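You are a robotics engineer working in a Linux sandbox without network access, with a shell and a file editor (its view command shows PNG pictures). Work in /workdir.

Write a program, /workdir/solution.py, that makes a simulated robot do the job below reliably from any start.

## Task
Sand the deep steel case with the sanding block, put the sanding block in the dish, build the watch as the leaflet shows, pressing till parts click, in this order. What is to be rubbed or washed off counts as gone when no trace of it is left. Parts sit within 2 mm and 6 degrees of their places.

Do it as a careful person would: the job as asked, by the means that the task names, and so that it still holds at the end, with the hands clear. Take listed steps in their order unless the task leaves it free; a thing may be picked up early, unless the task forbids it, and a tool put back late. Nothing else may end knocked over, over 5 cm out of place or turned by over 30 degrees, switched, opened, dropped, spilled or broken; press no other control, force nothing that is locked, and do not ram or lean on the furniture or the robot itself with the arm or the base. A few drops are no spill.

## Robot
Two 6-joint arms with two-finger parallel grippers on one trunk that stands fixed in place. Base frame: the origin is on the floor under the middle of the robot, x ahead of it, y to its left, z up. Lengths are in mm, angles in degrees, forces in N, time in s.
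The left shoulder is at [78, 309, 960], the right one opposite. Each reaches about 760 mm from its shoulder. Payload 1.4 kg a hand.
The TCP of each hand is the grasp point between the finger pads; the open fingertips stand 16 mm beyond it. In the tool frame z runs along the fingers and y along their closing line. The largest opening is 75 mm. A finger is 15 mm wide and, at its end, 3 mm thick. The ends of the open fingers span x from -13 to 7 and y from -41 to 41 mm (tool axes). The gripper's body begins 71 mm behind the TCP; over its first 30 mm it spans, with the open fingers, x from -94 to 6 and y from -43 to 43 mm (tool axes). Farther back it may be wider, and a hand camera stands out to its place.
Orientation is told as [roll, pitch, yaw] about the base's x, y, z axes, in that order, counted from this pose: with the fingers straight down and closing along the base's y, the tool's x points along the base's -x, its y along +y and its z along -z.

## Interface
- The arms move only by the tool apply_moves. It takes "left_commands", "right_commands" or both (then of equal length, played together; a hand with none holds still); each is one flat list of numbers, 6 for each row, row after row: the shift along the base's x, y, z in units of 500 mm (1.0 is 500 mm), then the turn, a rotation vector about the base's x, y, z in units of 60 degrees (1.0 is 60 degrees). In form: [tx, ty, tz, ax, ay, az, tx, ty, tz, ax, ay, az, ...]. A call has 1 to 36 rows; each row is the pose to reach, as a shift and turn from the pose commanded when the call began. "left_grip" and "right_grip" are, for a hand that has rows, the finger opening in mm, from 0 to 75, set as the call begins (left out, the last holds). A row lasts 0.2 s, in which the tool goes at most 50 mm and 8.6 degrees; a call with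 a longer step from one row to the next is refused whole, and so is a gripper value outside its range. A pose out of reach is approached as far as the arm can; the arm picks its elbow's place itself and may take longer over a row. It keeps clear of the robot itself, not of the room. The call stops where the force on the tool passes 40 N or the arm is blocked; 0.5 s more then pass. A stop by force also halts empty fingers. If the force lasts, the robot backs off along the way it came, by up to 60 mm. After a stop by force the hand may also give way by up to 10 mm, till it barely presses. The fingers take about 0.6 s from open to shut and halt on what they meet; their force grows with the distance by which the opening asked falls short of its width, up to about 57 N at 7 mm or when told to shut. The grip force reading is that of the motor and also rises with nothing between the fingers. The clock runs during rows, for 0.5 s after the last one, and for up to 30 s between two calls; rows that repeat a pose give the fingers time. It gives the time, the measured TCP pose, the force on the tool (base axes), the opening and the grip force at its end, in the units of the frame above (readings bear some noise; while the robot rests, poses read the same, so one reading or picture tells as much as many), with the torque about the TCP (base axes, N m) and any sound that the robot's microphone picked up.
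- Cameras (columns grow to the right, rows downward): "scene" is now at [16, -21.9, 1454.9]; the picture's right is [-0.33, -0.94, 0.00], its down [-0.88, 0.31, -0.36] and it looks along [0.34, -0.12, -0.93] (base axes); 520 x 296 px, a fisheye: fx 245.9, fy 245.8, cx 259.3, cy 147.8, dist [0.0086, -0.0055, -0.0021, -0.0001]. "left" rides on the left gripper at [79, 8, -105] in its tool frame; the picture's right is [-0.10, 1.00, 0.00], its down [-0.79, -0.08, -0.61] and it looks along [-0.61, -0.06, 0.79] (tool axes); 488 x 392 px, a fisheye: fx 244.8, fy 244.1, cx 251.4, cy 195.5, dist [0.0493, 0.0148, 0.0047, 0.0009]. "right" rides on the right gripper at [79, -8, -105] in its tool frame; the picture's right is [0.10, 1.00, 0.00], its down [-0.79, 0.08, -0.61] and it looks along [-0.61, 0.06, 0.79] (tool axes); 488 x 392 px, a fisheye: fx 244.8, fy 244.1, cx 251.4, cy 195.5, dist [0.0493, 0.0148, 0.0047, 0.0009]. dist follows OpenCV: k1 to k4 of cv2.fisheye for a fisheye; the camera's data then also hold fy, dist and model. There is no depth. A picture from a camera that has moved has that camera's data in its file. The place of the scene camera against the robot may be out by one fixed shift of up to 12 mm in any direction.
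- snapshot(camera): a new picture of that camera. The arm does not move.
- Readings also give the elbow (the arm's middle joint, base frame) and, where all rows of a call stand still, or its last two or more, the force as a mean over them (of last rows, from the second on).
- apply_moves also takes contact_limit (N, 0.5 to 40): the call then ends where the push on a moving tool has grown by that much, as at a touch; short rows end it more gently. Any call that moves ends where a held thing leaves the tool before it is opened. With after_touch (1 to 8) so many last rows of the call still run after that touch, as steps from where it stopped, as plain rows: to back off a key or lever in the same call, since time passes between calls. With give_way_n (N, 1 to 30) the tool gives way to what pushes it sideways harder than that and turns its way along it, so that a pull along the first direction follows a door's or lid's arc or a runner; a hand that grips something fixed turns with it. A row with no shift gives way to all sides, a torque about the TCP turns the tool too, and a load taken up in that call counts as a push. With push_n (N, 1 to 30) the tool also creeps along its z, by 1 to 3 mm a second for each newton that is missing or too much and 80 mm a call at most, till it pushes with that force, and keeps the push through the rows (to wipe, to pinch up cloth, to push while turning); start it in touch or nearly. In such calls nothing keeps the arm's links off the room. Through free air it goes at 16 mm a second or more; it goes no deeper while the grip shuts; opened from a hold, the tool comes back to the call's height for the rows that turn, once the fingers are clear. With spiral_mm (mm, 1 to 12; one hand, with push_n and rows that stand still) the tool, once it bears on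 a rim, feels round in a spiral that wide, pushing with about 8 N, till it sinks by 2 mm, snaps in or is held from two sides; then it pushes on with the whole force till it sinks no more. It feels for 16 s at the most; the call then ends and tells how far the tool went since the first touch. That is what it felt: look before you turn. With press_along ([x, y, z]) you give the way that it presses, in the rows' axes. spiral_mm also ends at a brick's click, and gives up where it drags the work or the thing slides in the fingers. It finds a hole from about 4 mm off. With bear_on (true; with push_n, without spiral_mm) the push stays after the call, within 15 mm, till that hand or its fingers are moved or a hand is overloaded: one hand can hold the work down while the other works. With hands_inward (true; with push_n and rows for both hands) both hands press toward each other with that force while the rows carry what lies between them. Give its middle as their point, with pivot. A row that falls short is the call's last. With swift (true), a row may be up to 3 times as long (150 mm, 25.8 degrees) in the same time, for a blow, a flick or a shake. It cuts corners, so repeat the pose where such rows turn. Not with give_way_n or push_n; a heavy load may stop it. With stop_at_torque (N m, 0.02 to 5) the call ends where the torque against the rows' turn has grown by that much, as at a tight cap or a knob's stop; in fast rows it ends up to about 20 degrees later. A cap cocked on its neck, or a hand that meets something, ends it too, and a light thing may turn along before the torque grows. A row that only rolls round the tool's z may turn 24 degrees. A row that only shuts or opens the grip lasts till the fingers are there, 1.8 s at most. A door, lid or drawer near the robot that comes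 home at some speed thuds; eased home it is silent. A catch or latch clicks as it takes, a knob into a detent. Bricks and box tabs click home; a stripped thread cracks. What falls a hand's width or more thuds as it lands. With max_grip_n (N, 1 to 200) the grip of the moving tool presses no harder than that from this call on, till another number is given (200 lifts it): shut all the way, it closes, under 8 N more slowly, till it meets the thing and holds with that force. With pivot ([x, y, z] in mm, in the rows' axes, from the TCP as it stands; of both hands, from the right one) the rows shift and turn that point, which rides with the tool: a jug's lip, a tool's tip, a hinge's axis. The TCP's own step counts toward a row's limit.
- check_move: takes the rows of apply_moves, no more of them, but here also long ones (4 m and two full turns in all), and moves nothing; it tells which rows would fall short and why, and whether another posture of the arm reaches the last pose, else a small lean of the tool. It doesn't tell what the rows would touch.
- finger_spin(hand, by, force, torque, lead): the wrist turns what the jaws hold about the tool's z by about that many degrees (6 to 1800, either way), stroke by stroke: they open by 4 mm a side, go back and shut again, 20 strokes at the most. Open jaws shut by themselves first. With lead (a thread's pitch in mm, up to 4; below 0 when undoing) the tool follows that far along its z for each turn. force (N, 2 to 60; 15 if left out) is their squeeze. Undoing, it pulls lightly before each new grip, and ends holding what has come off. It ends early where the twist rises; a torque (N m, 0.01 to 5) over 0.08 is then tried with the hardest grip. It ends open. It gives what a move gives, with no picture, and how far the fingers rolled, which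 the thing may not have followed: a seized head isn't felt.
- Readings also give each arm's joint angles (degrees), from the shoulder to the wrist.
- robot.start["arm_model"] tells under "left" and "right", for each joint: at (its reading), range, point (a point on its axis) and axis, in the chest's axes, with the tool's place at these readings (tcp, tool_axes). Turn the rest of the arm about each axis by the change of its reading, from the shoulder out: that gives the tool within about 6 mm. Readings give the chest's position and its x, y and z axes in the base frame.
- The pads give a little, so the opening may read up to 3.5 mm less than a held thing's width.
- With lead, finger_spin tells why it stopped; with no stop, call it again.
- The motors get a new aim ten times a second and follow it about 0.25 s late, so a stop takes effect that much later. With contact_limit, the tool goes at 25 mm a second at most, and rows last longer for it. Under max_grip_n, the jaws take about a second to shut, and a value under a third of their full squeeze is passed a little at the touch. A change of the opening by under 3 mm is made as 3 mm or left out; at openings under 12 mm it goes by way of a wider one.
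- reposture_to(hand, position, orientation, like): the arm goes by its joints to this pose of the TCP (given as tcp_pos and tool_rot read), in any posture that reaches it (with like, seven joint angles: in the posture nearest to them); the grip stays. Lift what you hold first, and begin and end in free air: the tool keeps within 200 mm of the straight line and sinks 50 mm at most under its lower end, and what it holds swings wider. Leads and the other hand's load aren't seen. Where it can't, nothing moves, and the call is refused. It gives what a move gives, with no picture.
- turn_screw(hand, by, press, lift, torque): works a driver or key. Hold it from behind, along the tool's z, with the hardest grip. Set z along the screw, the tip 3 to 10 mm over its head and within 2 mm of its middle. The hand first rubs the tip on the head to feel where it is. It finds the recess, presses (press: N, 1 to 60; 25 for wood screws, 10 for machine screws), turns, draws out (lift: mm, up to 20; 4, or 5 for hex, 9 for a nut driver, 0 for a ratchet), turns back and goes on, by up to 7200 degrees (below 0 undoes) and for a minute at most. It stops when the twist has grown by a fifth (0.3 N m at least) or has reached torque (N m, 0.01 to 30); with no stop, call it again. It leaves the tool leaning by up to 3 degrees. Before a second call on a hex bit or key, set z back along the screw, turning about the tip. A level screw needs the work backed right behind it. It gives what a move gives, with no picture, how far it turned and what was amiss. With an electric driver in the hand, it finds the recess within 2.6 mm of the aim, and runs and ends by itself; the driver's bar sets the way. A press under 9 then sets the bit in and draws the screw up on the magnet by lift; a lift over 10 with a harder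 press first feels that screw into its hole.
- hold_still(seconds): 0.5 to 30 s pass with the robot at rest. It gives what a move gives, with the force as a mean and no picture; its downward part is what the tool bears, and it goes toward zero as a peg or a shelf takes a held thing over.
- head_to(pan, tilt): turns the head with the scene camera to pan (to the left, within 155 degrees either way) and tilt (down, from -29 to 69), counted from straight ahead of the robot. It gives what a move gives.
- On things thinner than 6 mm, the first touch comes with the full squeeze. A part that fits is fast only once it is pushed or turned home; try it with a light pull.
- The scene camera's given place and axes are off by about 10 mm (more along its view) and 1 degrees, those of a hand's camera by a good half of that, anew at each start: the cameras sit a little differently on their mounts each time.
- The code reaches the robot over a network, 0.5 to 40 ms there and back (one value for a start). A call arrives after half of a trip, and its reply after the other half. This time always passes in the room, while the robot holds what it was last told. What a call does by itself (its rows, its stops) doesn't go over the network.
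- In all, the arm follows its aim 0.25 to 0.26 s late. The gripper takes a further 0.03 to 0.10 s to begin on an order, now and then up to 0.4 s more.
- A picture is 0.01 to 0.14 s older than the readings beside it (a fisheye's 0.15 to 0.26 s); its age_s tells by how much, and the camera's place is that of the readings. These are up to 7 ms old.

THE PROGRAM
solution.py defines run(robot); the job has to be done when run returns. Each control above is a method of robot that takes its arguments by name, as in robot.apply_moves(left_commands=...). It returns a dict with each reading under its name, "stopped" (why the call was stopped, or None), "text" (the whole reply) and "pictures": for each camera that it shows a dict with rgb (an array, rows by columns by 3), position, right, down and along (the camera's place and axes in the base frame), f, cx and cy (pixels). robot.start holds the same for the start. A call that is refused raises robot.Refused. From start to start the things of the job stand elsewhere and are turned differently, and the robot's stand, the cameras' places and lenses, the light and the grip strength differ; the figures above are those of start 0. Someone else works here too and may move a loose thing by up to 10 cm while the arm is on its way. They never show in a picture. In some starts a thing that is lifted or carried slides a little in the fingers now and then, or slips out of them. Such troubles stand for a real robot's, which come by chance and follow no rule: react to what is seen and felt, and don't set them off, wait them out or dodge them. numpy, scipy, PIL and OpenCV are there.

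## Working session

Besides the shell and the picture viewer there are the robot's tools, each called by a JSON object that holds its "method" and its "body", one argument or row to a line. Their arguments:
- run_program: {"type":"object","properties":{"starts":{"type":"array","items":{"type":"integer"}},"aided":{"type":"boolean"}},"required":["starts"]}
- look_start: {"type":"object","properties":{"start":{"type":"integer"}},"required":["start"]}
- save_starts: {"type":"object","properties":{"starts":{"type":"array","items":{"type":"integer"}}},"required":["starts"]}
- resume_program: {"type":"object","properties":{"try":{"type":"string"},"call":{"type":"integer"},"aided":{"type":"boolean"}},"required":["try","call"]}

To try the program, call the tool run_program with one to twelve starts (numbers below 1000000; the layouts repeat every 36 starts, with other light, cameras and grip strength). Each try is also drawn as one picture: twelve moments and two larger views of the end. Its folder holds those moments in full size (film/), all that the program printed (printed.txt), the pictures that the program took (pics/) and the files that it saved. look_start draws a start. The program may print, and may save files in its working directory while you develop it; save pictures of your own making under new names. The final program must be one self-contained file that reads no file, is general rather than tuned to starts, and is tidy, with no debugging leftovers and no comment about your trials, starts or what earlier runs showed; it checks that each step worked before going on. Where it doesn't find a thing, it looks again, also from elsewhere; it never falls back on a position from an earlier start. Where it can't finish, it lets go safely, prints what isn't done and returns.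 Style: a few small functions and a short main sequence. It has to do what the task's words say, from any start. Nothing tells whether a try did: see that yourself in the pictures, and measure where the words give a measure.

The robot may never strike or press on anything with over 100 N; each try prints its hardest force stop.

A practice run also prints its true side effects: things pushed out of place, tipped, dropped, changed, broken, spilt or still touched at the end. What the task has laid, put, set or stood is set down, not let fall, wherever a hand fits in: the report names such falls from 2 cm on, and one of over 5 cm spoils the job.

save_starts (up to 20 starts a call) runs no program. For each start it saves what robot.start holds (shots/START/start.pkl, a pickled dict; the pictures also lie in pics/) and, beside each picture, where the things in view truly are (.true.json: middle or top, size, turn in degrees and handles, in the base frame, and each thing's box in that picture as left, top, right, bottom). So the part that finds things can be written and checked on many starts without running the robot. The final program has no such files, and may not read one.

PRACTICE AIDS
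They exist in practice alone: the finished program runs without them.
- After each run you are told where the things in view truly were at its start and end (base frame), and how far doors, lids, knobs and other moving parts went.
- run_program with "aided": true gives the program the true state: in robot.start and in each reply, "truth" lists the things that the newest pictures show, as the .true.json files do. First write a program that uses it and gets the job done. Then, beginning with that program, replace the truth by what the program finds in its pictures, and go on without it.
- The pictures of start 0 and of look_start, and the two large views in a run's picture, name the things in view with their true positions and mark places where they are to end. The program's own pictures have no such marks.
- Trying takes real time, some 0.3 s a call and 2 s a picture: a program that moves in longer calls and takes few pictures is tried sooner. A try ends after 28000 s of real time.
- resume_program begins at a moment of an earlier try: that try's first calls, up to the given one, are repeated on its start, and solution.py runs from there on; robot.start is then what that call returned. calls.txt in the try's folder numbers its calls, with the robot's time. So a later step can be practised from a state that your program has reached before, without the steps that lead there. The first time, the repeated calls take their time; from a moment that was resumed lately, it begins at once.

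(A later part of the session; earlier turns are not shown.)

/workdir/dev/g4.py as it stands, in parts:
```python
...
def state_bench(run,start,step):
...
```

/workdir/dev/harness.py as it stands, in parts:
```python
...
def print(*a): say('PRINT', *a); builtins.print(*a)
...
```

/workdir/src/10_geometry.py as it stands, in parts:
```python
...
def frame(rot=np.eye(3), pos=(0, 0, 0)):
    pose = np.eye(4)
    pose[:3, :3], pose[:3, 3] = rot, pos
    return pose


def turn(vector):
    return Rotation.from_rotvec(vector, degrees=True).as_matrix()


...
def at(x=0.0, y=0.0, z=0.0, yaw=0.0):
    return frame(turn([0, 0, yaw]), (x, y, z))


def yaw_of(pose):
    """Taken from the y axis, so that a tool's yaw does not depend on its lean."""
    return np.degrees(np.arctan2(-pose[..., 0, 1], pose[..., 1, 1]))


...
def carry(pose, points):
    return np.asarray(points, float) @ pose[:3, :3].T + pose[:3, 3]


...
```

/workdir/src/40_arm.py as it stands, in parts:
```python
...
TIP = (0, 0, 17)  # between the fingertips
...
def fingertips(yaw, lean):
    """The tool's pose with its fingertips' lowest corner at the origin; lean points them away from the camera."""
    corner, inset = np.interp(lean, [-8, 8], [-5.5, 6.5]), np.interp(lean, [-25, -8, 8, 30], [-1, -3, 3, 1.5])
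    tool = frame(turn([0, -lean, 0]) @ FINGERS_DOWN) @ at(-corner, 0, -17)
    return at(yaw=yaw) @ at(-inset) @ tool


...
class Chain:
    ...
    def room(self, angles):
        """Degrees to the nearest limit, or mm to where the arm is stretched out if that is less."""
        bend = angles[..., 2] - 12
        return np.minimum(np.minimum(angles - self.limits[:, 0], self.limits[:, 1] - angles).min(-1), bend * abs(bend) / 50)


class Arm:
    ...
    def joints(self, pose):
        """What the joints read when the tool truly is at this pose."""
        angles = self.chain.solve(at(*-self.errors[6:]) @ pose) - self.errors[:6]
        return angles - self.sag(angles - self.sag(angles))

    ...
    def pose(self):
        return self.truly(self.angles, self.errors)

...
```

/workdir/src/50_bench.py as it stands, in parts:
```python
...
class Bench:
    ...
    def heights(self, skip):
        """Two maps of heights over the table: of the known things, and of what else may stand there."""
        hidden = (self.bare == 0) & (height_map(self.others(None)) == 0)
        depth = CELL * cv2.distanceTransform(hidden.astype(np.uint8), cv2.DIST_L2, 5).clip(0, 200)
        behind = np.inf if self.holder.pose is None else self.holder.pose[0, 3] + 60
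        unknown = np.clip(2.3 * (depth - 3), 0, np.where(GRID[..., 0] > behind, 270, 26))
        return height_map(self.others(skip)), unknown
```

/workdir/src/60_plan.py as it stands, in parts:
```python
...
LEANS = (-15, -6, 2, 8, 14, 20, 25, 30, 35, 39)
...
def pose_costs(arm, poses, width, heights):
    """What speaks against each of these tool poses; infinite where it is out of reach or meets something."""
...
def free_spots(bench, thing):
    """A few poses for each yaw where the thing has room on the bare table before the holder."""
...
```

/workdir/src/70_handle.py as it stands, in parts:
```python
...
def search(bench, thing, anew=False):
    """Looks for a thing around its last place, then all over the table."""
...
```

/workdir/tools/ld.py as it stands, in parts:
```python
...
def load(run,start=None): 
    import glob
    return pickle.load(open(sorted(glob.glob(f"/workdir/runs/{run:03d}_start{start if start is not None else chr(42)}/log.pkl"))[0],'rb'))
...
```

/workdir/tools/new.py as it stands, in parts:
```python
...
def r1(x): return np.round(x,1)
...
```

{"method": "run_program", "body": {
  "starts": [288],
  "aided": true
}}

```text
start 288: the program ran to its end; ended at 62 s after 57 calls; force stops 0; side effects: none; picture: runs/049_start288/film.png
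truly, at the start (base frame, mm): sanding block middle [484.0, -87.0, 751.0], turned 72.0 degrees; deep steel case middle [572.0, -100.0, 768.0], turned -90.0 degrees; dish top [580.0, -325.0, 744.0], turned -90.0 degrees; movement ring middle [536.0, 113.0, 759.0], turned -104.0 degrees; dial movement middle [519.0, 45.0, 760.0], turned -174.0 degrees; domed watch glass middle [481.0, 127.0, 759.0], turned -104.0 degrees; fluted bezel middle [465.0, 58.0, 760.0], turned -104.0 degrees; buckle strap middle [493.0, -167.0, 742.0], turned -165.0 degrees; tail strap middle [463.0, -286.0, 759.0], turned -111.0 degrees; strap rest middle [442.0, -279.0, 748.0], turned -111.0 degrees; dish middle [580.0, -325.0, 747.0], turned -90.0 degrees; watch parts board middle [500.0, 86.0, 749.0], turned -104.0 degrees; red tin middle [490.0, -545.0, 752.0], turned -80.0 degrees
truly, at the end (base frame, mm): sanding block middle [484.0, -87.0, 751.0], turned 72.0 degrees; deep steel case middle [572.0, -100.0, 768.0], turned -90.0 degrees; dish top [580.0, -325.0, 744.0], turned -90.0 degrees; movement ring middle [536.0, 113.0, 759.0], turned -104.0 degrees; dial movement middle [519.0, 45.0, 760.0], turned -174.0 degrees; domed watch glass middle [481.0, 127.0, 759.0], turned -104.0 degrees; fluted bezel middle [465.0, 58.0, 760.0], turned -104.0 degrees; buckle strap middle [493.0, -167.0, 742.0], turned -165.0 degrees; tail strap middle [463.0, -286.0, 759.0], turned -111.0 degrees; strap rest middle [442.0, -279.0, 748.0], turned -111.0 degrees; dish middle [580.0, -325.0, 747.0], turned -90.0 degrees; red tin middle [490.0, -545.0, 752.0], turned -80.0 degrees; parcel box left front ear middle [468.0, -642.0, 741.0], turned to -0.0 degrees (shut 90.0, open 0.0); strap carton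 middle [610.0, -550.0, 749.0], turned -6.0 degrees; parcel box left side middle [561.0, -642.0, 741.0], turned to 0.0 degrees (shut 90.0, open 0.0); watch parts board middle [500.0, 86.0, 749.0], turned -104.0 degrees
truly, parts that move: parcel box left front ear turns from 90 (shut) to 0 (open) degrees: -0 at the start, -0 to -0 on the way, -0 at the end; parcel box left side turns from 90 (shut) to 0 (open) degrees: 0 at the start, 0 to 0 on the way, 0 at the end; parcel box left back ear turns from 90 (shut) to 0 (open) degrees: 0 at the start, 0 to 0 on the way, 0 at the end
start [ 0.6  0.4  0.7 -0.1  0.   0. ] [0.2 0.1 0.2 0.  0.  0. ]
spoilt [-2.7 -2.7  5.  -0.1  0.   0.1] [0.  0.1 0.  0.  0.  0. ]
0.7000000000000011 [0. 0. 0.] ['clock: 14.9', 'chest position: [0.1, 0.0, 959.9]', 'chest axes: [[1.0, 0.0, 0.0], [0.0, 1.0, 0.0], [0.0, 0.0, 1.0]]', 'head pan, tilt: [-42.7, 68.8]']
repostured [ 0.   0.2  0.  -0.  -0.   0.1] [0.  0.1 0.  0.  0.  0.1]
spoilt [-3.  -2.8  5.  -0.  -0.   0.1] [0. 0. 0. 0. 0. 0.]
0.6999999999999993 [0. 0. 0.] ['clock: 24.0', 'chest position: [0.1, 0.0, 959.9]', 'chest axes: [[1.0, 0.0, 0.0], [0.0, 1.0, 0.0], [0.0, 0.0, 1.0]]', 'head pan, tilt: [-42.7, 68.8]']
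repostured [ 0.  0.  0. -0.  0.  0.] [0. 0. 0. 0. 0. 0.]
False
body [-0.4 -2.4 -1.  -0.3  0.1 -0.3] [0.2 0.2 0.2 0.  0.1 0.1]
False
far [ 4.3 -1.2  5.3 -0.1 -1.4  0. ] [0.3 0.1 0.2 0.  0.1 0. ]
[False, False] False
blocked [-1.9 -1.2  0.5 -0.1  0.  -0. ] [0.2 0.2 0.1 0.  0.  0.1]
[False, False] False
blocked [-1.7  1.6 -1.7  0.   0.1 -0. ] [0.1 0.1 0.  0.  0.  0. ]
```

```bash
cd /workdir && for f in runs/03[0-2]_*/log.txt runs/034_*/log.txt runs/04[12]_*/log.txt; do python3 - $f <<'P'
import sys,re
out=[]
for l in open(sys.argv[1]):
    if ' TR ' in l:
        c=re.search(r'case \S+ y(\S+)',l); d=re.search(r'dial \S+ y(\S+)',l)
        if c and d: out.append('%d/%d'%(float(c[1])+90,float(d[1])-float(c[1])))
if out: print(sys.argv[1][5:17],*out)
P
done
```

```text
032_start1/l 0/1 0/1 0/1 2/2 -1/2 -1/1 -1/1 -2/2
032_start10/ 4/-1 4/-1 1/0 1/0
032_start5/l -2/0 -2/1 -4/-2 -4/-2
032_start6/l 1/4 1/4
032_start9/l 0/1 0/1 -1/-3 -1/-3
041_start253 -6/-3 -6/-3 -6/-4 -6/-4 -5/-4 -5/-5 4/-4 4/-4
041_start284 -2/0 -2/0 -2/0 -1/0 -3/-1 -3/-1 -2/-2 -2/-1 1/-1 1/-1
042_start291 -6/-6 -6/-5 -6/-5 -5/-6
042_start293 -1/-3 0/-4 0/-4 -1/-3 0/-4 -1/-3 0/-4 -1/-3
042_start306 0/-1 0/-1 0/-1 0/-1 -1/0 0/-1 0/0 0/0
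042_start307 0/-2 0/-2 -2/2 -2/1 -2/1 -2/1 5/0 4/-1 1/-1 1/-1
042_start311 -2/1 -2/1 -2/1 -2/1 -2/0 -2/0 0/0 0/1
```

```bash
cd /workdir && W=230 ./lg 42 291 'STEP 6' 45 1 'arrive'
```

```text
 272.5 STEP 6 @119
 279 look #24 left (-28.7 9.2 108.1 y-75.1 t24.9) holder 0.76 shift [-0.4 -1 0.2]
 279 case (0.2 0 21.7 y0.5 t0.0) T[2 0 22..33 y-90 t0] E[0.2 0 -0.4 0.5d]
 279 > drop_in dial @122
 279 > take dial 0.00 [] @122
 279 route dial left tool (-4.8 157.1 38.1 y-67.7 t25.3) lean 25 goal 0 cpu 0.1
 284.3 detect dial ok #25 0.86 q 0.93 next [] (-3 156 16.6 y-67.7 t0.1) T[-3 155 17..24 y-158 t0] E[-0.2 1.1 0.2 0.3d]
 284.3 look #25 left (-1.4 150.3 45.1 y-67.9 t24.8) holder 0.82 shift [0 0.1 0]
 284.3 detect dial any ok #25 0.86 q 0.93 next [0.2] (-3 156 16.6 y-67.7 t0.1) T[-3 155 17..24 y-158 t0] E[-0.2 1.1 0.2 0.3d]
 284.3 route dial left tool (-4.2 159 37.5 y-67.7 t25.1) lean 25 goal 0 cpu 0.1
 291.4 detect parts board ok #26 0.81 q 1.00 next [] (-32.8 190 -0.5 y92.2 t0.2) T[-33 189 0..19 y-88 t0] E[0 1 0 0.2d]
 291.4 detect dial ok #26 0.64 q 0.87 next [] (-3.3 156.1 16.4 y-68 t0.1) T[-3 155 17..24 y-158 t0] E[-0.5 1.1 0 -0.0d]
 291.4 detect bezel ok #26 0.51 q 0.64 next [] (-59.5 153.8 16.7 y0 t0.5) T[-59 153 17..24 y-88 t0] E[-0.7 0.9 0.2]
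 291.4 look #26 left (-1.8 152.8 23.9 y-67.6 t25.1) holder 0.70 shift [0 0 0]
 297.2 detect parts board ok #27 0.81 q 1.00 next [] (-32.5 189.8 -0.1 y92.3 t0.2) T[-33 189 0..19 y-88 t0] E[0.4 0.8 0.4 0.3d]
 297.2 look #27 left (-4 153 36 y-67.6 t24.9) holder 0.66 shift [-0.1 0.1 -0.5] | load q 0.93 d [0.2 -0.1 0.3][0.1 -0.1 0.1] at (-5.8 156.8 29.1 y-67.8 t0.5) T[-6 156 29..36 y-158 t1] E[0 0.8 -0.3 0.2d]
 297.2 route dial left tool (-6.5 159.3 50.6 y-67.6 t24.9) lean 25 goal 0 cpu 0.0
 297.2 > land left case (0 0 10 y0 t0.0) [0.90 0.90 2.50] @135
 307.8 look #28 left (7 1.1 53.4 y0.6 t25.1) holder 0.83 shift [0.9 0.8 -1.2] | load q 0.95 d [0 0 -0][0.1 0.1 0] at (2.8 0.9 46.4 y0.4 t0.1) T[3 1 46..54 y-89 t0] E[-0.4 -0.1 0 -0.6d]
 314.1 look #29 left (4.3 -2 38.3 y0.5 t25.6) holder 0.81 shift [-0.3 -1.5 -0.6] | load q 0.96 d [0.1 0 -0.1][0.1 0 -0] at (0.3 -2.2 31.2 y0.2 t0.5) T[-1 -3 32..39 y-90 t0] E[1 0.8 -1.2 0.2d]
 320.7 look #30 left (4.7 0.1 39.2 y0.7 t25.4) holder 0.81 shift [0.2 -0.4 0.1] | load q 0.95 d [0.1 0 -0][0 0 0.1] at (0.7 -0.1 32.1 y0.6 t0.3) T[0 0 33..40 y-89 t0] E[0.5 -0.1 -1.3 -0.4d]
 320.7 > let_go left @151
 326.2 detect dial ok #31 0.60 q 0.71 next [] (-0.1 -0.1 24.5 y-0.1 t0.0) T[0 0 24..31 y-90 t0] E[-0.3 -0.1 0.1 -0.1d]
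 326.2 look #31 left (3.6 0.1 58 y0.7 t24.9) holder 0.83 shift [-0.5 0 -0.8]
 326.2 STEP 7 @156
 326.2 > fit_cover glass 5 8 @156
 326.2 > take glass 0.00 [] @156
 326.2 route glass left tool (-65 223.9 35.9 y0 t25.1) lean 25 goal 0 cpu 0.1
 337.1 detect glass ok #32 1.00 q 1.00 next [] (-59.6 223.5 16.7 y0 t0.4) T[-62 223 17..22 y-88 t0] E[2.2 0.5 0.3]
 337.1 look #32 left (-59 222.1 45.9 y-0.2 t24.7) holder 0.84 shift [0.4 -1.6 0.8]
 337.1 detect glass any ok #32 1.00 q 1.00 next [0.27] (-59.6 223.5 16.7 y0 t0.4) T[-62 223 17..22 y-88 t0] E[2.2 0.5 0.3]
 337.1 route glass left tool (-62.8 223.5 35.6 y0 t25.4) lean 25 goal 0 cpu 0.2
 349.1 detect parts board ok #33 0.83 q 0.98 next [] (-30.8 188.9 -0.3 y92.1 t0.4) T[-33 189 0..19 y-88 t0] E[2 -0.1 0.2 0.1d]
 349.1 detect glass ok #33 1.00 q 1.00 next [] (-60.2 223 16.6 y0 t0.3) T[-62 223 17..22 y-88 t0] E[1.5 0 0.2]
 349.1 look #33 left (-56.7 223.3 21.4 y-0.2 t25.4) holder 0.80 shift [0.2 0 0.2]
 354.9 look #34 left (-58 223.4 36 y0 t24.8) holder 0.82 shift [-0.1 -0.4 -0.1] | load q 0.87 d [0.2 0 0.3][0.1 -0.2 -0] at (-61.7 223.4 31.7 y0 t0.1) T[-63 223 31..37 y-88 t0] E[1.1 0.4 0.3]
 354.9 route glass left tool (-64.7 223.4 50.5 y0 t24.8) lean 25 goal 0 cpu 0.0
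 354.9 > land left case (0 0 13.3 y0 t0.0) [0.80 0.80 1.60] @174
 366.6 look #35 left (5.1 5.4 48.7 y0.5 t24.8) holder 0.83 shift [1.1 4 -0.8] | load q 0.55 d [0 0.1 0][0 -0.1 0] at (1.5 5.5 44.5 y0.5 t0.2) T[1 6 45..50 y-87 t0] E[0.3 -0.5 0.1]
 373 look #36 left (3.1 -1.2 40 y0.4 t25.0) holder 0.82 shift [-0.4 -1.1 -0.2] | load q 0.58 d [0 -0.1 0][0 -0.1 0] at (-0.5 -1.2 35.7 y0.4 t0.3) T[-1 -2 36..41 y-88 t0] E[0.3 0.8 -0.7]
 379.8 look #37 left (4 -0.1 38.3 y0.3 t24.9) holder 0.80 shift [0.1 -0.2 0.1] | load q 0.30 d [-0.2 0 -0.2][0 -0.2 -0] at (0.2 -0.1 33.9 y0.3 t0.5) T[0 0 34..41 y-87 t3] E[-0.1 -0.1 -0.5]
 379.8 > let_go left @191
 385.3 detect glass ok #38 0.45 q 0.40 next [] (-6.1 -0.3 33.6 y0.5 t0.1) T[0 0 33..38 y-87 t0] E[-6.3 -0.3 0.2]
 385.3 look #38 left (2.2 0.6 56.3 y0.3 t24.1) holder 0.83 shift [-0.5 0 -0.3]
 385.3 > click_in glass [.] 8 @196
```

```bash
cd /workdir && cat > dev/d3.py <<'E'
import pickle,sys,numpy as np
run=int(sys.argv[1])
for s in sys.argv[2:]:
    L=pickle.load(open(f'runs/{run:03d}_start{s}/log.pkl','rb')); last=None; print('==',s)
    for i,e in enumerate(L):
        c=e['truth'].get('deep steel case'); d=e['truth'].get('dial movement')
        if c and d and np.hypot(*np.subtract(c['centre'],d['centre'])[:2])<10 and d['foot_top_z'][0]<770:
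            now=(c['yaw']+90,d['yaw']+90)
            if now!=last: print(f" #{i} {e['clock']:.0f} {e['tag']} case {now[0]:.0f} dial {now[1]:.0f} t{d['tilt']} z{d['foot_top_z']}")
            last=now
E
python3 dev/d3.py 42 291 293 307; python3 dev/d3.py 41 253;  W=230 ./lg 42 291 'click_in glass' 30 1 'arrive'
```

```text
== 291
 #31 326 drop_in/lay_on_case case 0 dial 0 t0 z[764.0, 771.0]
 #37 380 fit_cover/lay_on_case/land/settle case -6 dial -12 t0 z[764.0, 771.0]
 #41 408 fit_cover/click_in/press case -6 dial -11 t0 z[764.0, 771.0]
 #46 460 fit_cover/click_in/press/press case -5 dial -11 t0 z[764.0, 771.0]
== 293
 #29 309 drop_in/lay_on_case case 0 dial 1 t0 z[764.0, 771.0]
 #34 363 fit_cover/lay_on_case/land/settle case -1 dial -3 t0 z[765.0, 771.0]
 #35 374 fit_cover/lay_on_case/land/settle case -1 dial -4 t0 z[764.0, 771.0]
 #39 401 fit_cover/click_in/press case 0 dial -4 t0 z[764.0, 771.0]
 #49 472 fit_cover/click_in/press case -1 dial -4 t0 z[764.0, 771.0]
 #88 1070 fit_strap/lay_on_case/land/settle case 0 dial -4 t0 z[764.0, 771.0]
 #93 1117 fit_strap/click_in/press case -1 dial -4 t0 z[764.0, 771.0]
 #99 1177 fit_strap/lay_on_case/land/settle case 0 dial -4 t0 z[764.0, 771.0]
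 #104 1214 fit_strap/click_in/press case -1 dial -4 t0 z[764.0, 771.0]
== 307
 #38 424 drop_in/lay_on_case case 0 dial 0 t12 z[763.0, 779.0]
 #53 624 fit_cover/lay_on_case/land/settle case 0 dial -2 t0 z[764.0, 771.0]
 #66 726 fit_cover/lay_on_case case -2 dial 0 t0 z[764.0, 771.0]
 #69 749 fit_cover/click_in/press case -2 dial -1 t0 z[764.0, 771.0]
 #82 866 fit_strap/straighten/look_at case 2 dial 3 t0 z[764.0, 771.0]
 #88 916 fit_strap/lay_on_case/land/settle case 4 dial 3 t0 z[764.0, 771.0]
 #89 927 fit_strap/lay_on_case/land/settle case 6 dial 5 t0 z[764.0, 771.0]
 #90 934 fit_strap/lay_on_case/land/settle case 7 dial 6 t0 z[764.0, 771.0]
 #91 939 fit_strap/lay_on_case case 5 dial 5 t0 z[764.0, 771.0]
 #93 976 fit_strap/click_in/press/press/settle case 5 dial 4 t0 z[764.0, 771.0]
 #94 987 fit_strap/click_in/press case 4 dial 3 t0 z[764.0, 771.0]
 #95 1015 fit_strap/straighten/look_at case 1 dial 1 t0 z[764.0, 771.0]
 #101 1080 fit_strap/lay_on_case/land/settle case 1 dial 0 t0 z[764.0, 771.0]
== 253
 #69 1441 drop_in/lay_on_case case -6 dial -9 t0 z[764.0, 771.0]
 #87 1586 fit_cover/lay_on_case case -6 dial -10 t0 z[764.0, 771.0]
 #98 1676 fit_strap/lay_on_case/land/settle case -5 dial -9 t0 z[764.0, 771.0]
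 #103 1717 fit_strap/click_in/press case -5 dial -10 t0 z[764.0, 771.0]
 #108 1764 fit_strap/straighten/look_at case 4 dial 0 t0 z[764.0, 771.0]
 385.3 > click_in glass [.] 8 @196
 385.3 TR before case 2,-1 y-96 t0 z22..33 | dial -1,0 y-102 t0 z24..31 | glass 0,0 y-87 t0 z33..38
 385.3 > press glass 8 @196
 388.5 look #39 left (4.5 0.3 44.8 y0.4 t25.0) holder 0.84 shift [0.1 -0.5 -0.3]
 394.9 look #40 left (2.6 -0.3 41.7 y0.5 t24.7) holder 0.81 shift [-0.7 0.2 -0.9]
 401.5 TEXT ['heard: snap'] [1.0, -0.4, 21.1] width 8.5
 407.5 TR after clicks 1 case 2,-1 y-96 t0 z22..33 | dial -1,0 y-101 t0 z24..31 | glass 0,0 y-87 t0 z32..37
 407.5 < click_in True
 407.5 STEP 8 @213
 407.5 > fit_cover bezel 6.80 39 @213
 407.5 > take bezel 0.00 [] @213
 407.5 route bezel left tool (-60.7 152.5 37 y0 t25.1) lean 25 goal 0 cpu 0.1
 417.6 detect bezel ok #42 0.98 q 0.99 next [] (-57.3 153.6 16.4 y0 t0.5) T[-59 153 17..24 y-88 t0] E[1.5 0.6 -0.1]
 417.6 look #42 left (-54.5 151.3 44.6 y0 t24.4) holder 0.88 shift [-0.1 -1.1 0]
 417.6 detect bezel any ok #42 0.98 q 0.99 next [0.47] (-57.3 153.6 16.4 y0 t0.5) T[-59 153 17..24 y-88 t0] E[1.5 0.6 -0.1]
 417.6 route bezel left tool (-60.6 153.6 36.7 y0 t25.5) lean 25 goal 0 cpu 0.1
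 424.2 detect parts board ok #43 0.85 q 0.93 next [] (-30.7 189.6 -0.4 y92.2 t0.6) T[-33 189 0..19 y-88 t0] E[2 0.6 0.1 0.2d]
 424.2 detect bezel ok #43 0.94 q 0.96 next [] (-57.1 153.3 16.2 y0 t0.7) T[-59 153 17..24 y-88 t0] E[1.6 0.3 -0.3]
 424.2 look #43 left (-53.3 153.6 21.9 y0 t25.4) holder 0.81 shift [0.3 -0.2 0.2]
 430.1 look #44 left (-55.8 153 34.6 y0 t24.8) holder 0.91 shift [-0.1 -0.1 -0.3] | load q 0.96 d [0 0 0.1][0 -0.4 -0] at (-59.7 153 29 y0 t0.6) T[-62 153 30..37 y-88 t0] E[2.1 0 -0.5]
 430.1 route bezel left tool (-62.5 153.1 49.1 y0 t24.8) lean 24 goal 11 cpu 0.0
 430.1 > land left case (0 0 14.8 y-30 t0.0) [0.80 0.80 1.60] @227
 440 look #45 left (5.1 4.9 53.5 y-28.8 t24.1) holder 0.90 shift [0.4 3.9 0.6] | load q 0.93 d [0.1 -0.2 0][-0.2 -0.1 0] at (1.7 6.5 47.9 y-28.8 t0.1) T[1 7 48..55 y-112 t0] E[0.5 -0.5 -0.6]
 454.4 TEXT ['stopped in row 3 (left hand): the held thing left the tool; the commanded pose is now the measured one'] [2.5, -0.9, -0.8] width 16.8
 454.4 ! land Trouble('the bezel slipped out')
 454.4 ! fit_cover Trouble('the bezel slipped out')
 454.4 PRINT the bezel slipped out
 454.4 > fit_cover bezel 6.80 39 @241
 454.4 > click_in bezel [.] 39 @241
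 454.4 TR before case 2,-1 y-96 t0 z22..33 | dial -1,0 y-101 t0 z24..31 | glass 0,0 y-87 t0 z32..37 | bezel 1,7 y-112 t0 z48..55
```

```bash
cd /workdir && W=200 ./lg 42 307 'land left case (0 0 10\|land right case (0 0 10' 50 1 'detect parts\|detect strap\|detect dish\|route'
```

```text
tail: invalid number of lines: ‘+’
```

```bash
cd /workdir && W=200 ./lg 42 307 'STEP 6' 75 1 'detect parts\|detect strap\|detect dish\|route\|arrive\|detect gl\|detect bez'
```

```text
 329.1 STEP 6 @155
 335.9 look #30 right (-29.2 -10.2 107.6 y75.1 t25.0) holder 0.75 shift [-0.3 0.9 0.8]
 335.9 case (0.3 0.1 21.7 y0 t0.0) T[2 0 22..33 y-90 t0] E[0.3 0.1 -0.4 0.0d]
 335.9 > drop_in dial @158
 335.9 > take dial 0.00 [] @158
 348.3 detect dial ok #31 0.74 q 0.96 next [] (-65.9 176.6 19 y-84 t0.5) T[-64 176 17..24 y-174 t0] E[-2 0.6 2.6 0.0d]
 348.3 look #31 right (-59.3 173.7 48 y6.5 t38.5) holder 0.80 shift [0.6 0.4 0.3]
 348.3 detect dial any ok #31 0.74 q 0.96 next [0.09] (-65.9 176.6 19 y-84 t0.5) T[-64 176 17..24 y-174 t0] E[-2 0.6 2.6 -0.0d]
 356.9 detect dial ok #32 0.51 q 0.80 next [] (-63.9 175.3 18.6 y-84.3 t0.1) T[-64 176 17..24 y-174 t0] E[-0.1 -0.7 2.2 -0.3d]
 356.9 look #32 right (-62.2 177.2 27.2 y5.9 t38.5) holder 0.75 shift [0.2 0.3 -0.4]
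 368.1 detect dial ok #33 0.52 q 0.81 next [] (-64.1 175 18.6 y-84.6 t0.4) T[-64 176 17..24 y-174 t0] E[-0.3 -1 2.2 -0.6d]
 368.1 look #33 right (-60.1 176 28.7 y5.7 t39.1) holder 0.75 shift [0.1 0.1 -0.2]
 384.1 detect dial ok #34 0.49 q 0.76 next [] (-63.5 175.1 18.5 y-84.4 t0.3) T[-64 176 17..24 y-174 t0] E[0.4 -0.9 2.1 -0.4d]
 384.1 look #34 right (-61.7 174.4 24.7 y5.4 t38.4) holder 0.77 shift [-0.5 -0.3 -1.4]
 390.1 look #35 right (-62 173.8 40.8 y5.4 t38.4) holder 0.79 shift [0.2 -0.2 -0.6] | load q 0.72 d [-0.1 0.1 0.3][-0.1 0 -0] at (-63.1 173.7 36.2 y-84.3 t0.5) T[-64 175 35..42 y-174 t0] E[0.8 -1.3 1.
 390.1 > land right case (0 0 10 y0 t0.0) [0.90 0.90 2.50] @196
 402.9 look #36 right (-0.9 0.4 51.1 y89.7 t38.5) holder 0.77 shift [-1 -0.8 -0.1] | load q 0.70 d [0 0 -0.1][0.1 0.1 0.1] at (-1.1 -0.7 46.3 y0 t0.8) T[-1 0 46..54 y-90 t1] E[-0.2 -0.7 -0.1 0.0d]
 418.4 look #37 right (1.4 0.9 36.9 y89.6 t38.6) holder 0.65 shift [0.5 -0.5 -0.2] | load q 0.81 d [0 0.1 0][-0.3 0 0.2] at (1.3 -0.1 32.1 y0.2 t0.4) T[1 1 31..39 y-90 t1] E[0.1 -1.1 0.7 0.2d]
 418.4 > let_go right @215
 424.2 detect dial NO #38 0.31 q 0.36 next [] (0.8 0.7 28.4 y62.9 t0.3) T[2 1 23..39 y-90 t12] E[-1.4 -0.3 1 62.9d]
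 424.2 look #38 right (3 -0.6 60.9 y89.6 t38.6) holder 0.74 shift [0.8 -0.4 -0.2]
 439.2 look #39 right (-43.5 -48.2 74.3 y-89.7 t2.0) holder 0.81 shift [0.9 0.5 1.1]
 439.2 STEP 7 @224
 439.2 > fit_cover glass 5 8 @224
 439.2 > take glass 0.00 [] @224
 467.7 look #40 left (-98.9 257.2 48.4 y0.2 t2.1) holder 0.92 shift [0.7 -0.1 -0]
 477.9 look #41 left (-98.9 253.1 45.8 y-74.5 t7.8) holder 0.05 shift [0 0 0]
 492.2 look #42 left (-100.4 252.3 19.5 y-75 t7.8) holder 0.00 shift [0 0 -0.1]
 498.1 look #43 left (-103.4 253.1 33 y-74.8 t7.6) holder 0.00 shift [0.1 0 -0] | load q 0.86 d [-0.2 0.1 -0][-0.2 0.3 0] at (-104.4 256.5 30.5 y0.1 t0.9) T[-105 258 31..36 y-105 t1] E[0.4 -1.5 0.1]
 498.1 > set_aside left (-168.5 39.9 0 y0 t0.0) @247
 498.1 > land left holder (-168.5 39.9 0 y0 t0.0) 3.50 4 @247
 507.9 look #44 left (-167 36.4 48.9 y-75 t8.0) holder 0.94 shift [0 0.2 -0.2] | load q 0.29 d [0 0 0][0 0 -0] at (-168 39.8 46.4 y-0.1 t0.3) T[-168 40 45..50 y-105 t0] E[-0.2 -0.1 1.0]
 514.8 look #45 left (-166.8 36 3.7 y-74.7 t7.8) holder 0.97 shift [0.2 0.1 -0] | load q 0.61 d [-0.1 0 -0][0 0 -0] at (-167.9 39.4 1.2 y0.2 t0.1) T[-168 40 0..5 y-105 t0] E[-0.1 -0.6 0.8]
 514.8 > let_go left @257
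 519.4 > take glass 0.00 [] @260
 545.6 look #46 right (-169.2 41.5 49.3 y119.8 t19.8) holder 0.43 shift [0 0.1 -0]
 563.1 look #47 right (-172.7 47.4 6.7 y120 t19.9) holder 0.16 shift [0 0 0]
 580.4 look #48 right (-171 45.2 7 y119.9 t20.0) holder 0.16 shift [0.1 0 -0]
 587.3 look #49 right (-169.6 44.9 7 y119.7 t20.6) holder 0.18 shift [0 0 0]
 593.5 look #50 right (-172.6 42.2 19 y120.1 t20.5) holder 0.17 shift [-0.3 0.2 0] | load q 0.62 d [0 0.2 0.1][-0.1 -0.1 -0] at (-170.6 38.9 13.2 y0 t0.7) T[-171 38 11..17 y-105 t1] E[0.2 0.9 1.8]
 593.5 > land right case (0 0 13.3 y-90 t0.0) [0.80 0.80 1.60] @305
 605.2 look #51 right (1.8 5.6 53.7 y30.6 t20.8) holder 0.89 shift [-1.5 2.1 -0.2] | load q 0.41 d [0 0 -0][0 0 0] at (-1.5 3.4 47.8 y-89.5 t0.3) T[-3 3 48..55 y166 t1] E[1.3 0.4 -1.6]
 611.6 look #52 right (4.5 -0.6 40.3 y29.7 t20.8) holder 0.87 shift [0.8 -2 -0.3] | load q 0.69 d [-0.3 0.1 0.3][-0.1 -0.2 -0] at (1.2 -2.4 34.7 y-90.4 t0.7) T[0 -4 35..41 y165 t1] E[1 1.6 -0.7]
 623.8 look #53 right (2.4 1.3 40.1 y30.2 t20.7) holder 0.87 shift [0.5 0.8 0.2] | load q 0.67 d [-0.1 0.2 0.3][0 -0.1 -0] at (-0.6 -0.5 34.9 y-89.9 t0.3) T[-3 -1 35..42 y166 t2] E[2.2 0.5 -0.5]
 623.8 > let_go right @326
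 629.3 look #54 right (1.4 0.8 61.6 y30.2 t20.7) holder 0.90 shift [-0.3 0.3 -0.2]
 629.3 > click_in glass [.] 8 @331
 629.3 TR before case 2,0 y-90 t0 z22..33 | dial -1,0 y-92 t0 z24..31 | glass -2,-1 y166 t1 z33..39 | buckle -89,38 y128 t0 z0..4
 629.3 > press glass 8 @331
 634.4 look #55 right (3.5 -1.7 44.7 y0.2 t24.9) holder 0.82 shift [0.3 0.5 -0.4]
 641.2 look #56 right (3.6 1.9 42.1 y-0.1 t25.1) holder 0.82 shift [0 1 0.3]
 648.1 look #57 right (3.7 0.2 42.6 y0 t25.2) holder 0.82 shift [-0.2 0.7 -0.3]
 653.6 TEXT ['heard: snap'] [-2.7, -1.2, 15.3] width 9.4
 658.8 TR after clicks 1 case 2,0 y-90 t0 z22..33 | dial 0,1 y-92 t0 z24..31 | glass -1,0 y165 t0 z32..37 | buckle -89,38 y128 t0 z0..4
 658.8 < click_in True
 658.8 STEP 8 @353
 658.8 > fit_cover bezel 6.80 39 @353
 658.8 > take bezel 0.00 [] @353
 664.4 look #59 right (-113.3 189.2 48.5 y44.7 t24.8) holder 0.67 shift [-0.7 -1 -2.1]
 681.9 look #60 right (-119.4 194.7 22.9 y44.9 t24.8) holder 0.47 shift [0 0 0]
 688.6 look #61 right (-118.6 197.4 24.7 y45 t25.2) holder 0.46 shift [-0.1 0.1 -0]
 694.1 look #62 right (-120.1 195.2 37.7 y45.1 t24.6) holder 0.55 shift [0 0 0] | load q 0.76 d [-0.1 0 0.1][0.2 -1 0] at (-123 192.3 32.9 y0 t2.0) T[-121 189 30..39 y-105 t3] E[-2.3 3.3 1.4]
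 694.1 > land right case (0 0 14.8 y0 t0.0) [0.80 0.80 1.60] @380
 701.5 look #63 right (0.5 2.6 50.1 y45.3 t23.5) holder 0.87 shift [-0.8 0 0.7] | load q 0.86 d [0.1 0 -0.1][-0.1 -0.2 0] at (-2.5 -0.3 45.2 y0.2 t0.2) T[-3 -1 45..53 y-105 t0] E[0.3 0.7 -0.3]
 707.9 look #64 right (4.3 0.3 41.7 y44.9 t23.8) holder 0.88 shift [0.9 -1.8 0.5] | load q 0.91 d [0.1 0.1 -0][-0.1 -0.3 -0] at (1.4 -2.6 36.8 y-0.2 t0.4) T[1 -4 37..44 y-105 t1] E[0.2 1.4 -0.7]
 719.9 look #65 right (3 2.5 40.2 y45 t23.7) holder 0.86 shift [-0.1 -0.6 -0] | load q 0.92 d [0 0.1 -0][0.2 -0.3 -0] at (0.1 -0.3 35.2 y-0.1 t0.5) T[0 -1 35..43 y-105 t0] E[-0.1 0.7 -0.3]
 719.9 > let_go right @400
 725.8 look #66 right (1.7 2.3 61 y45 t23.1) holder 0.88 shift [-0.3 -0.3 0]
 725.8 > click_in bezel [.] 39 @405
 725.8 TR before case 2,0 y-92 t0 z22..33 | dial 0,0 y-90 t0 z24..31 | glass 0,0 y163 t0 z32..37 | bezel 0,0 y-106 t0 z32..39 | buckle -89,38 y128 t0 z0..4
 725.8 > press bezel 39 @405
 731.7 look #67 right (2.7 -2.4 44.1 y0.1 t24.6) holder 0.83 shift [0.6 -0.7 -0.9]
 738.4 look #68 right (3.6 0.7 44.6 y0.3 t24.9) holder 0.85 shift [0 0.6 -0.1]
 746.2 TEXT ['stopped in row 3 (right hand): the arm was blocked (hand on something outside); the commanded pose is now the measured one'] [-9.0, -5.0, 1.0] width 39.6
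 748.7 TR after clicks 0 case 2,-1 y-92 t0 z22..33 | dial 0,-2 y-91 t0 z24..31 | glass 0,-1 y162 t0 z32..37 | bezel 0,-1 y-112 t0 z32..39 | buckle -89,38 y128 t0 z0..4
```

```bash
cd /workdir && W=220 ./lg 42 291 'STEP 9' 40 1 'arrive'; cat dev/g4.py dev/g7.py
```

```text
 486.1 STEP 9 @264
 486.1 > fit_strap buckle strap @264
 486.1 > straighten 1.00 @264
 493.7 look #50 left (-29.3 12.4 110.6 y-74.7 t24.6) holder 0.75 shift [-1.6 1.6 -0.5]
 493.7 case (0.2 0 21.7 y-2.5 t0.0) T[2 0 22..33 y-95 t0] E[0.2 -0.1 -0.4 2.5d]
 493.7 > take buckle strap [0 3.5 3.5 7 7] [] @267
 493.7 route buckle strap right tool (-114.6 -297.3 24.7 y-69 t7.5) lean 14 goal (-119 -56.7 0 y-150 t0.0) cpu 1.9
 519.6 detect buckle strap ok #51 0.72 q 0.82 next [] (-103.2 -326.5 -1 y111.1 t8.4) T[-119 -288 0..15 y-69 t7] E[0.3 0.6 0.1 0.1d]
 519.6 look #51 right (-115.6 -300.2 48.1 y-68.9 t7.2) holder 0.08 shift [0 0 -0]
 519.6 detect buckle strap any ok #51 0.72 q 0.82 next [0.47] (-103.3 -326.4 -0.9 y111.1 t8.5) T[-119 -288 0..15 y-69 t7] E[0.3 0.7 0.3 0.1d]
 519.6 route buckle strap right tool (-116.5 -293.8 24.1 y-68.9 t5.8) lean 14 goal (-119 -56.7 0 y-150 t0.0) cpu 2.0
 530.9 detect buckle strap ok #52 0.68 q 0.80 next [] (-103.2 -328.1 -0.1 y111.3 t8.0) T[-119 -288 0..15 y-69 t7] E[0.2 -1 0.8 0.3d]
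 530.9 look #52 right (-115 -295.3 8.6 y-68.6 t5.8) holder 0.00 shift [0 0 0]
 538.3 look #53 right (-120.6 -290.2 18 y-68.8 t5.3) holder 0.00 shift [0.1 0 -0] | load q 0.74 d [0.2 0.1 -0.7][0 -0.5 0] at (-107.9 -323.4 14 y111.1 t8.7) T[-124 -284 15..30 y-70 t7] E[0.8 -0.2 0.4 1.1d]
 538.3 ! fit_strap Trouble('no hold on the buckle strap serves')
 538.3 PRINT no hold on the buckle strap serves
 538.3 > fit_strap buckle strap @284
 538.3 > straighten 1.00 @284
 538.3 ! straighten Trouble('no arm gets there')
 538.3 ! fit_strap Trouble('no arm gets there')
 538.3 PRINT no arm gets there
 538.3 > fit_strap buckle strap @284
 538.3 > straighten 1.00 @284
 538.3 ! straighten Trouble('no arm gets there')
 538.3 ! fit_strap Trouble('no arm gets there')
 538.3 PRINT no arm gets there
 538.3 > fit_strap buckle strap @284
 538.3 > straighten 1.00 @284
 538.3 ! straighten Trouble('no arm gets there')
 538.3 ! fit_strap Trouble('no arm gets there')
 538.3 PRINT no arm gets there
 538.3 > fit_strap buckle strap @284
 538.3 > straighten 1.00 @284
 538.3 ! straighten Trouble('no arm gets there')
 538.3 ! fit_strap Trouble('no arm gets there')
 538.3 PRINT no arm gets there
 538.3 > fit_strap buckle strap @284
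 538.3 > straighten 1.00 @284
 538.3 ! straighten Trouble('no arm gets there')
 538.3 ! fit_strap Trouble('no arm gets there')
exec(open('/workdir/tools/new.py').read())
def state_bench(run,start,step):
    R=[s for s in pickle.load(open(f'/workdir/runs/{run:03d}_start{start}/states.pkl','rb')) if s['step']==step][0]
    f=Arm.find_mount; Arm.find_mount=lambda a,p:None
    b=Bench(type('R',(),{'start':{**_START0,**R['start']}})); Arm.find_mount=f
    T={t.name:t for t in b.things}
    for n,d in R['things'].items(): vars(T[n]).update(d)
    for a,d in zip(b.arms,R['arms']): vars(a).update(d); a.load=a.load and T[a.load]
    b.parts=[T[n] for n in R['loose']]; b.bare=np.unpackbits(R['bare'])[:b.bare.size].reshape(b.bare.shape); b.active=next((a for a in b.arms if a.side==R['active']),None)
    return b
if __name__=='__main__':
    b=state_bench(41,260,7); L=load(41,260); g=b.glass; print(r1(b.case.pose[:3,3]))
    places=b.case.pose@at(z=2)@turns(g.seat); H=b.heights(g)
    for arm in b.arms:
        for lean in LEANS:
            hold=g.grips[0]@fingertips(0,lean); P=(b.case.pose@at(z=2)@turns(g.seat,15))@hold; Q=g.pose@np.array(g.grips)@fingertips(0,lean)
            f=lambda P:' '.join('  .' if c>99 else f'{c:3.0f}' for c in pose_costs(arm,P,48,H))
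            print(arm.side[0],f'{lean:3d}',f(P),'|',f(Q))
__name__='x'; exec(open('/workdir/dev/g4.py').read())
b=state_bench(42,291,9); L=load(42,291); e=L[53]; arm=b.arms[1]; s=b.buckle
arm.errors=e['errors']; arm.angles=e['angles']; arm.load=s; f=e['fits'][-1]; s.pose=f[2]; arm.held=inv(arm.pose)@s.pose; b.active=arm
rolls=np.array([0,7,-7,14,-14]); places=b.case.pose@at(z=s.drop)@s.seat@np.array([frame(turn([r,0,0])) for r in rolls])
sp=free_spots(b,s); H=b.heights(s); every=np.array([g@fingertips(0,l) for g in s.grips for l in LEANS])
C=lambda a,P,h:pose_costs(a,P[:,None]@h,29,H)
own=C(arm,sp,inv(arm.held)[None])[:,0]; on=[(C(a,sp,every)+C(a,places,every).min(0)).min(1) for a in b.arms]
for k,p in enumerate(sp): print(np.round(carry(p,s.centre)[:2]),round(yaw_of(p)),r1(own[k]),r1(on[0][k]),r1(on[1][k]))
print(route(b,s,places,abs(rolls)/2)[2])
for i in (51,52,53,54):
    if i<len(L): print(i,{k:np.round(v[:3,3]).astype(int).tolist() for k,v in L[i]['things'].items() if v is not None and k in('case','holder','dish','strap rest','tail strap','sanding block','parts board')})
print(r1(arm.held), r1(L[53]['held']))
```

```bash
cd /workdir && cat > dev/g7.py <<'E'
__name__='x'; exec(open('/workdir/dev/g4.py').read())
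b=state_bench(42,291,9); L=load(42,291); e=L[53]; arm=b.arms[1]; s=b.buckle
arm.errors=e['errors']; arm.angles=e['angles']; arm.load=s; arm.held=e['held']; s.pose=arm.pose@arm.held; b.active=arm
for n,p in e['things'].items():
    t=[t for t in b.things if t.name==n][0]
    if t is not s: t.pose=p
rolls=np.array([0,7,-7,14,-14]); places=b.case.pose@at(z=s.drop)@s.seat@np.array([frame(turn([r,0,0])) for r in rolls])
sp=free_spots(b,s); H=b.heights(s); every=np.array([g@fingertips(0,l) for g in s.grips for l in LEANS])
C=lambda a,P,h:pose_costs(a,P[:,None]@h,29,H)
own=C(arm,sp,inv(arm.held)[None])[:,0]; on=[(C(a,sp,every)+C(a,places,every).min(0)).min(1) for a in b.arms]
for k,p in enumerate(sp):
    T=p@inv(arm.held)
    print(np.round(carry(p,s.centre)[:2]),round(yaw_of(p)),r1(own[k]),r1(on[0][k]),r1(on[1][k]),'room',r1(arm.chain.room(arm.joints(T))),'tip',r1(carry(T,TIP)))
print(r1(inv(arm.held)))
E
python3 dev/g7.py
```

```text
[420.  10.] 0 inf 0.2 10.8 room -21.4 tip [419.6   9.9 737.2]
[440.  30.] 0 inf 0.2 10.6 room -21.2 tip [439.6  29.9 737.2]
[440.  70.] 0 inf 0.2 9.8 room -910.0 tip [439.6  69.9 737.2]
[400.  70.] 0 inf 0.2 10.8 room -14.8 tip [399.6  69.9 737.2]
[420. -10.] 30 inf 0.2 10.8 room -52.6 tip [419.7 -10.3 737.2]
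[440. -30.] 30 inf 0.2 9.8 room -56.0 tip [439.7 -30.3 737.2]
[440.  70.] 30 inf 0.2 9.8 room -910.0 tip [439.7  69.7 737.2]
[460.  90.] 30 inf 0.2 9.8 room -910.0 tip [459.7  89.7 737.2]
[400.  10.] 60 inf 0.0 9.8 room -45.6 tip [399.8   9.6 737.2]
[400. -30.] 60 inf 0.0 9.8 room -41.8 tip [399.8 -30.4 737.2]
[400.  90.] 60 inf 0.0 9.8 room -51.9 tip [399.8  89.6 737.2]
[460. -30.] 60 inf 0.0 9.8 room -37.2 tip [459.8 -30.4 737.2]
[400. -10.] 90 inf 0.0 9.8 room -13.8 tip [400.1 -10.4 737.2]
[420. -30.] 90 inf 0.0 10.6 room -10.1 tip [420.1 -30.4 737.2]
[380.  30.] 90 inf 0.0 9.8 room -19.3 tip [380.1  29.6 737.2]
[460.  10.] 90 inf 0.0 9.8 room -10.9 tip [460.1   9.6 737.2]
[420.  10.] 120 inf 0.0 9.8 room 16.7 tip [420.3   9.7 737.2]
[440. -30.] 120 inf 0.0 9.8 room 22.2 tip [440.3 -30.3 737.2]
[440.  70.] 120 inf 0.0 9.8 room 8.8 tip [440.3  69.7 737.2]
[460.  70.] 120 inf 0.0 10.1 room -910.0 tip [460.3  69.7 737.2]
[420.  50.] 150 inf 0.0 inf room 37.5 tip [420.4  49.8 737.2]
[420. -30.] 150 inf 0.0 inf room 51.0 tip [420.4 -30.2 737.2]
[460.  30.] 150 inf 0.0 inf room 33.1 tip [460.4  29.8 737.2]
[440. 110.] 150 inf 0.0 inf room -910.0 tip [440.4 109.8 737.2]
[440. -10.] 180 inf 0.0 inf room 52.1 tip [440.4  -9.9 737.2]
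[420.  10.] 180 inf 0.0 inf room 52.0 tip [420.4  10.1 737.2]
[420.  30.] 180 inf 0.0 inf room 48.8 tip [420.4  30.1 737.2]
[440. 110.] 180 inf 0.0 inf room -910.0 tip [440.4 110.1 737.2]
[440.  10.] -150 inf 0.0 inf room 52.1 tip [440.3  10.3 737.2]
[440.  50.] -150 inf 0.0 inf room 43.2 tip [440.3  50.3 737.2]
[420. -30.] -150 inf 0.0 inf room 60.1 tip [420.3 -29.7 737.2]
[460.  90.] -150 inf 0.0 inf room -910.0 tip [460.3  90.3 737.2]
[420.  10.] -120 inf 0.0 inf room 53.9 tip [420.2  10.4 737.2]
[440. -30.] -120 inf 0.0 inf room 55.1 tip [440.2 -29.6 737.2]
[460.  50.] -120 inf 0.0 inf room 25.1 tip [460.2  50.4 737.2]
[460. -30.] -120 inf 0.0 inf room 51.6 tip [460.2 -29.6 737.2]
[400. -10.] -90 inf 0.2 inf room 53.7 tip [399.9  -9.6 737.2]
[420. -30.] -90 inf 0.2 inf room 52.4 tip [419.9 -29.6 737.2]
[420.  70.] -90 inf 0.2 inf room 35.2 tip [419.9  70.4 737.2]
[460.  30.] -90 inf 0.2 inf room 32.0 tip [459.9  30.4 737.2]
[400.  30.] -60 inf 0.2 inf room 41.0 tip [399.7  30.3 737.2]
[400.  70.] -60 inf 0.2 inf room 34.7 tip [399.7  70.3 737.2]
[440.  50.] -60 inf 0.2 inf room 25.3 tip [439.7  50.3 737.2]
[440.  90.] -60 inf 0.2 inf room -910.0 tip [439.7  90.3 737.2]
[420.  10.] -30 inf 0.2 10.8 room 8.7 tip [419.6  10.2 737.2]
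[440. -30.] -30 inf 0.8 9.8 room 3.3 tip [439.6 -29.8 737.2]
[460.  30.] -30 inf 0.3 9.8 room 7.4 tip [459.6  30.2 737.2]
[440. 110.] -30 inf 0.2 inf room -910.0 tip [439.6 110.2 737.2]
[[ 1.   0.  -0.2 39.6]
 [-0.  -1.  -0.   0.2]
 [-0.2  0.  -1.  13.8]
 [ 0.   0.   0.   1. ]]
```

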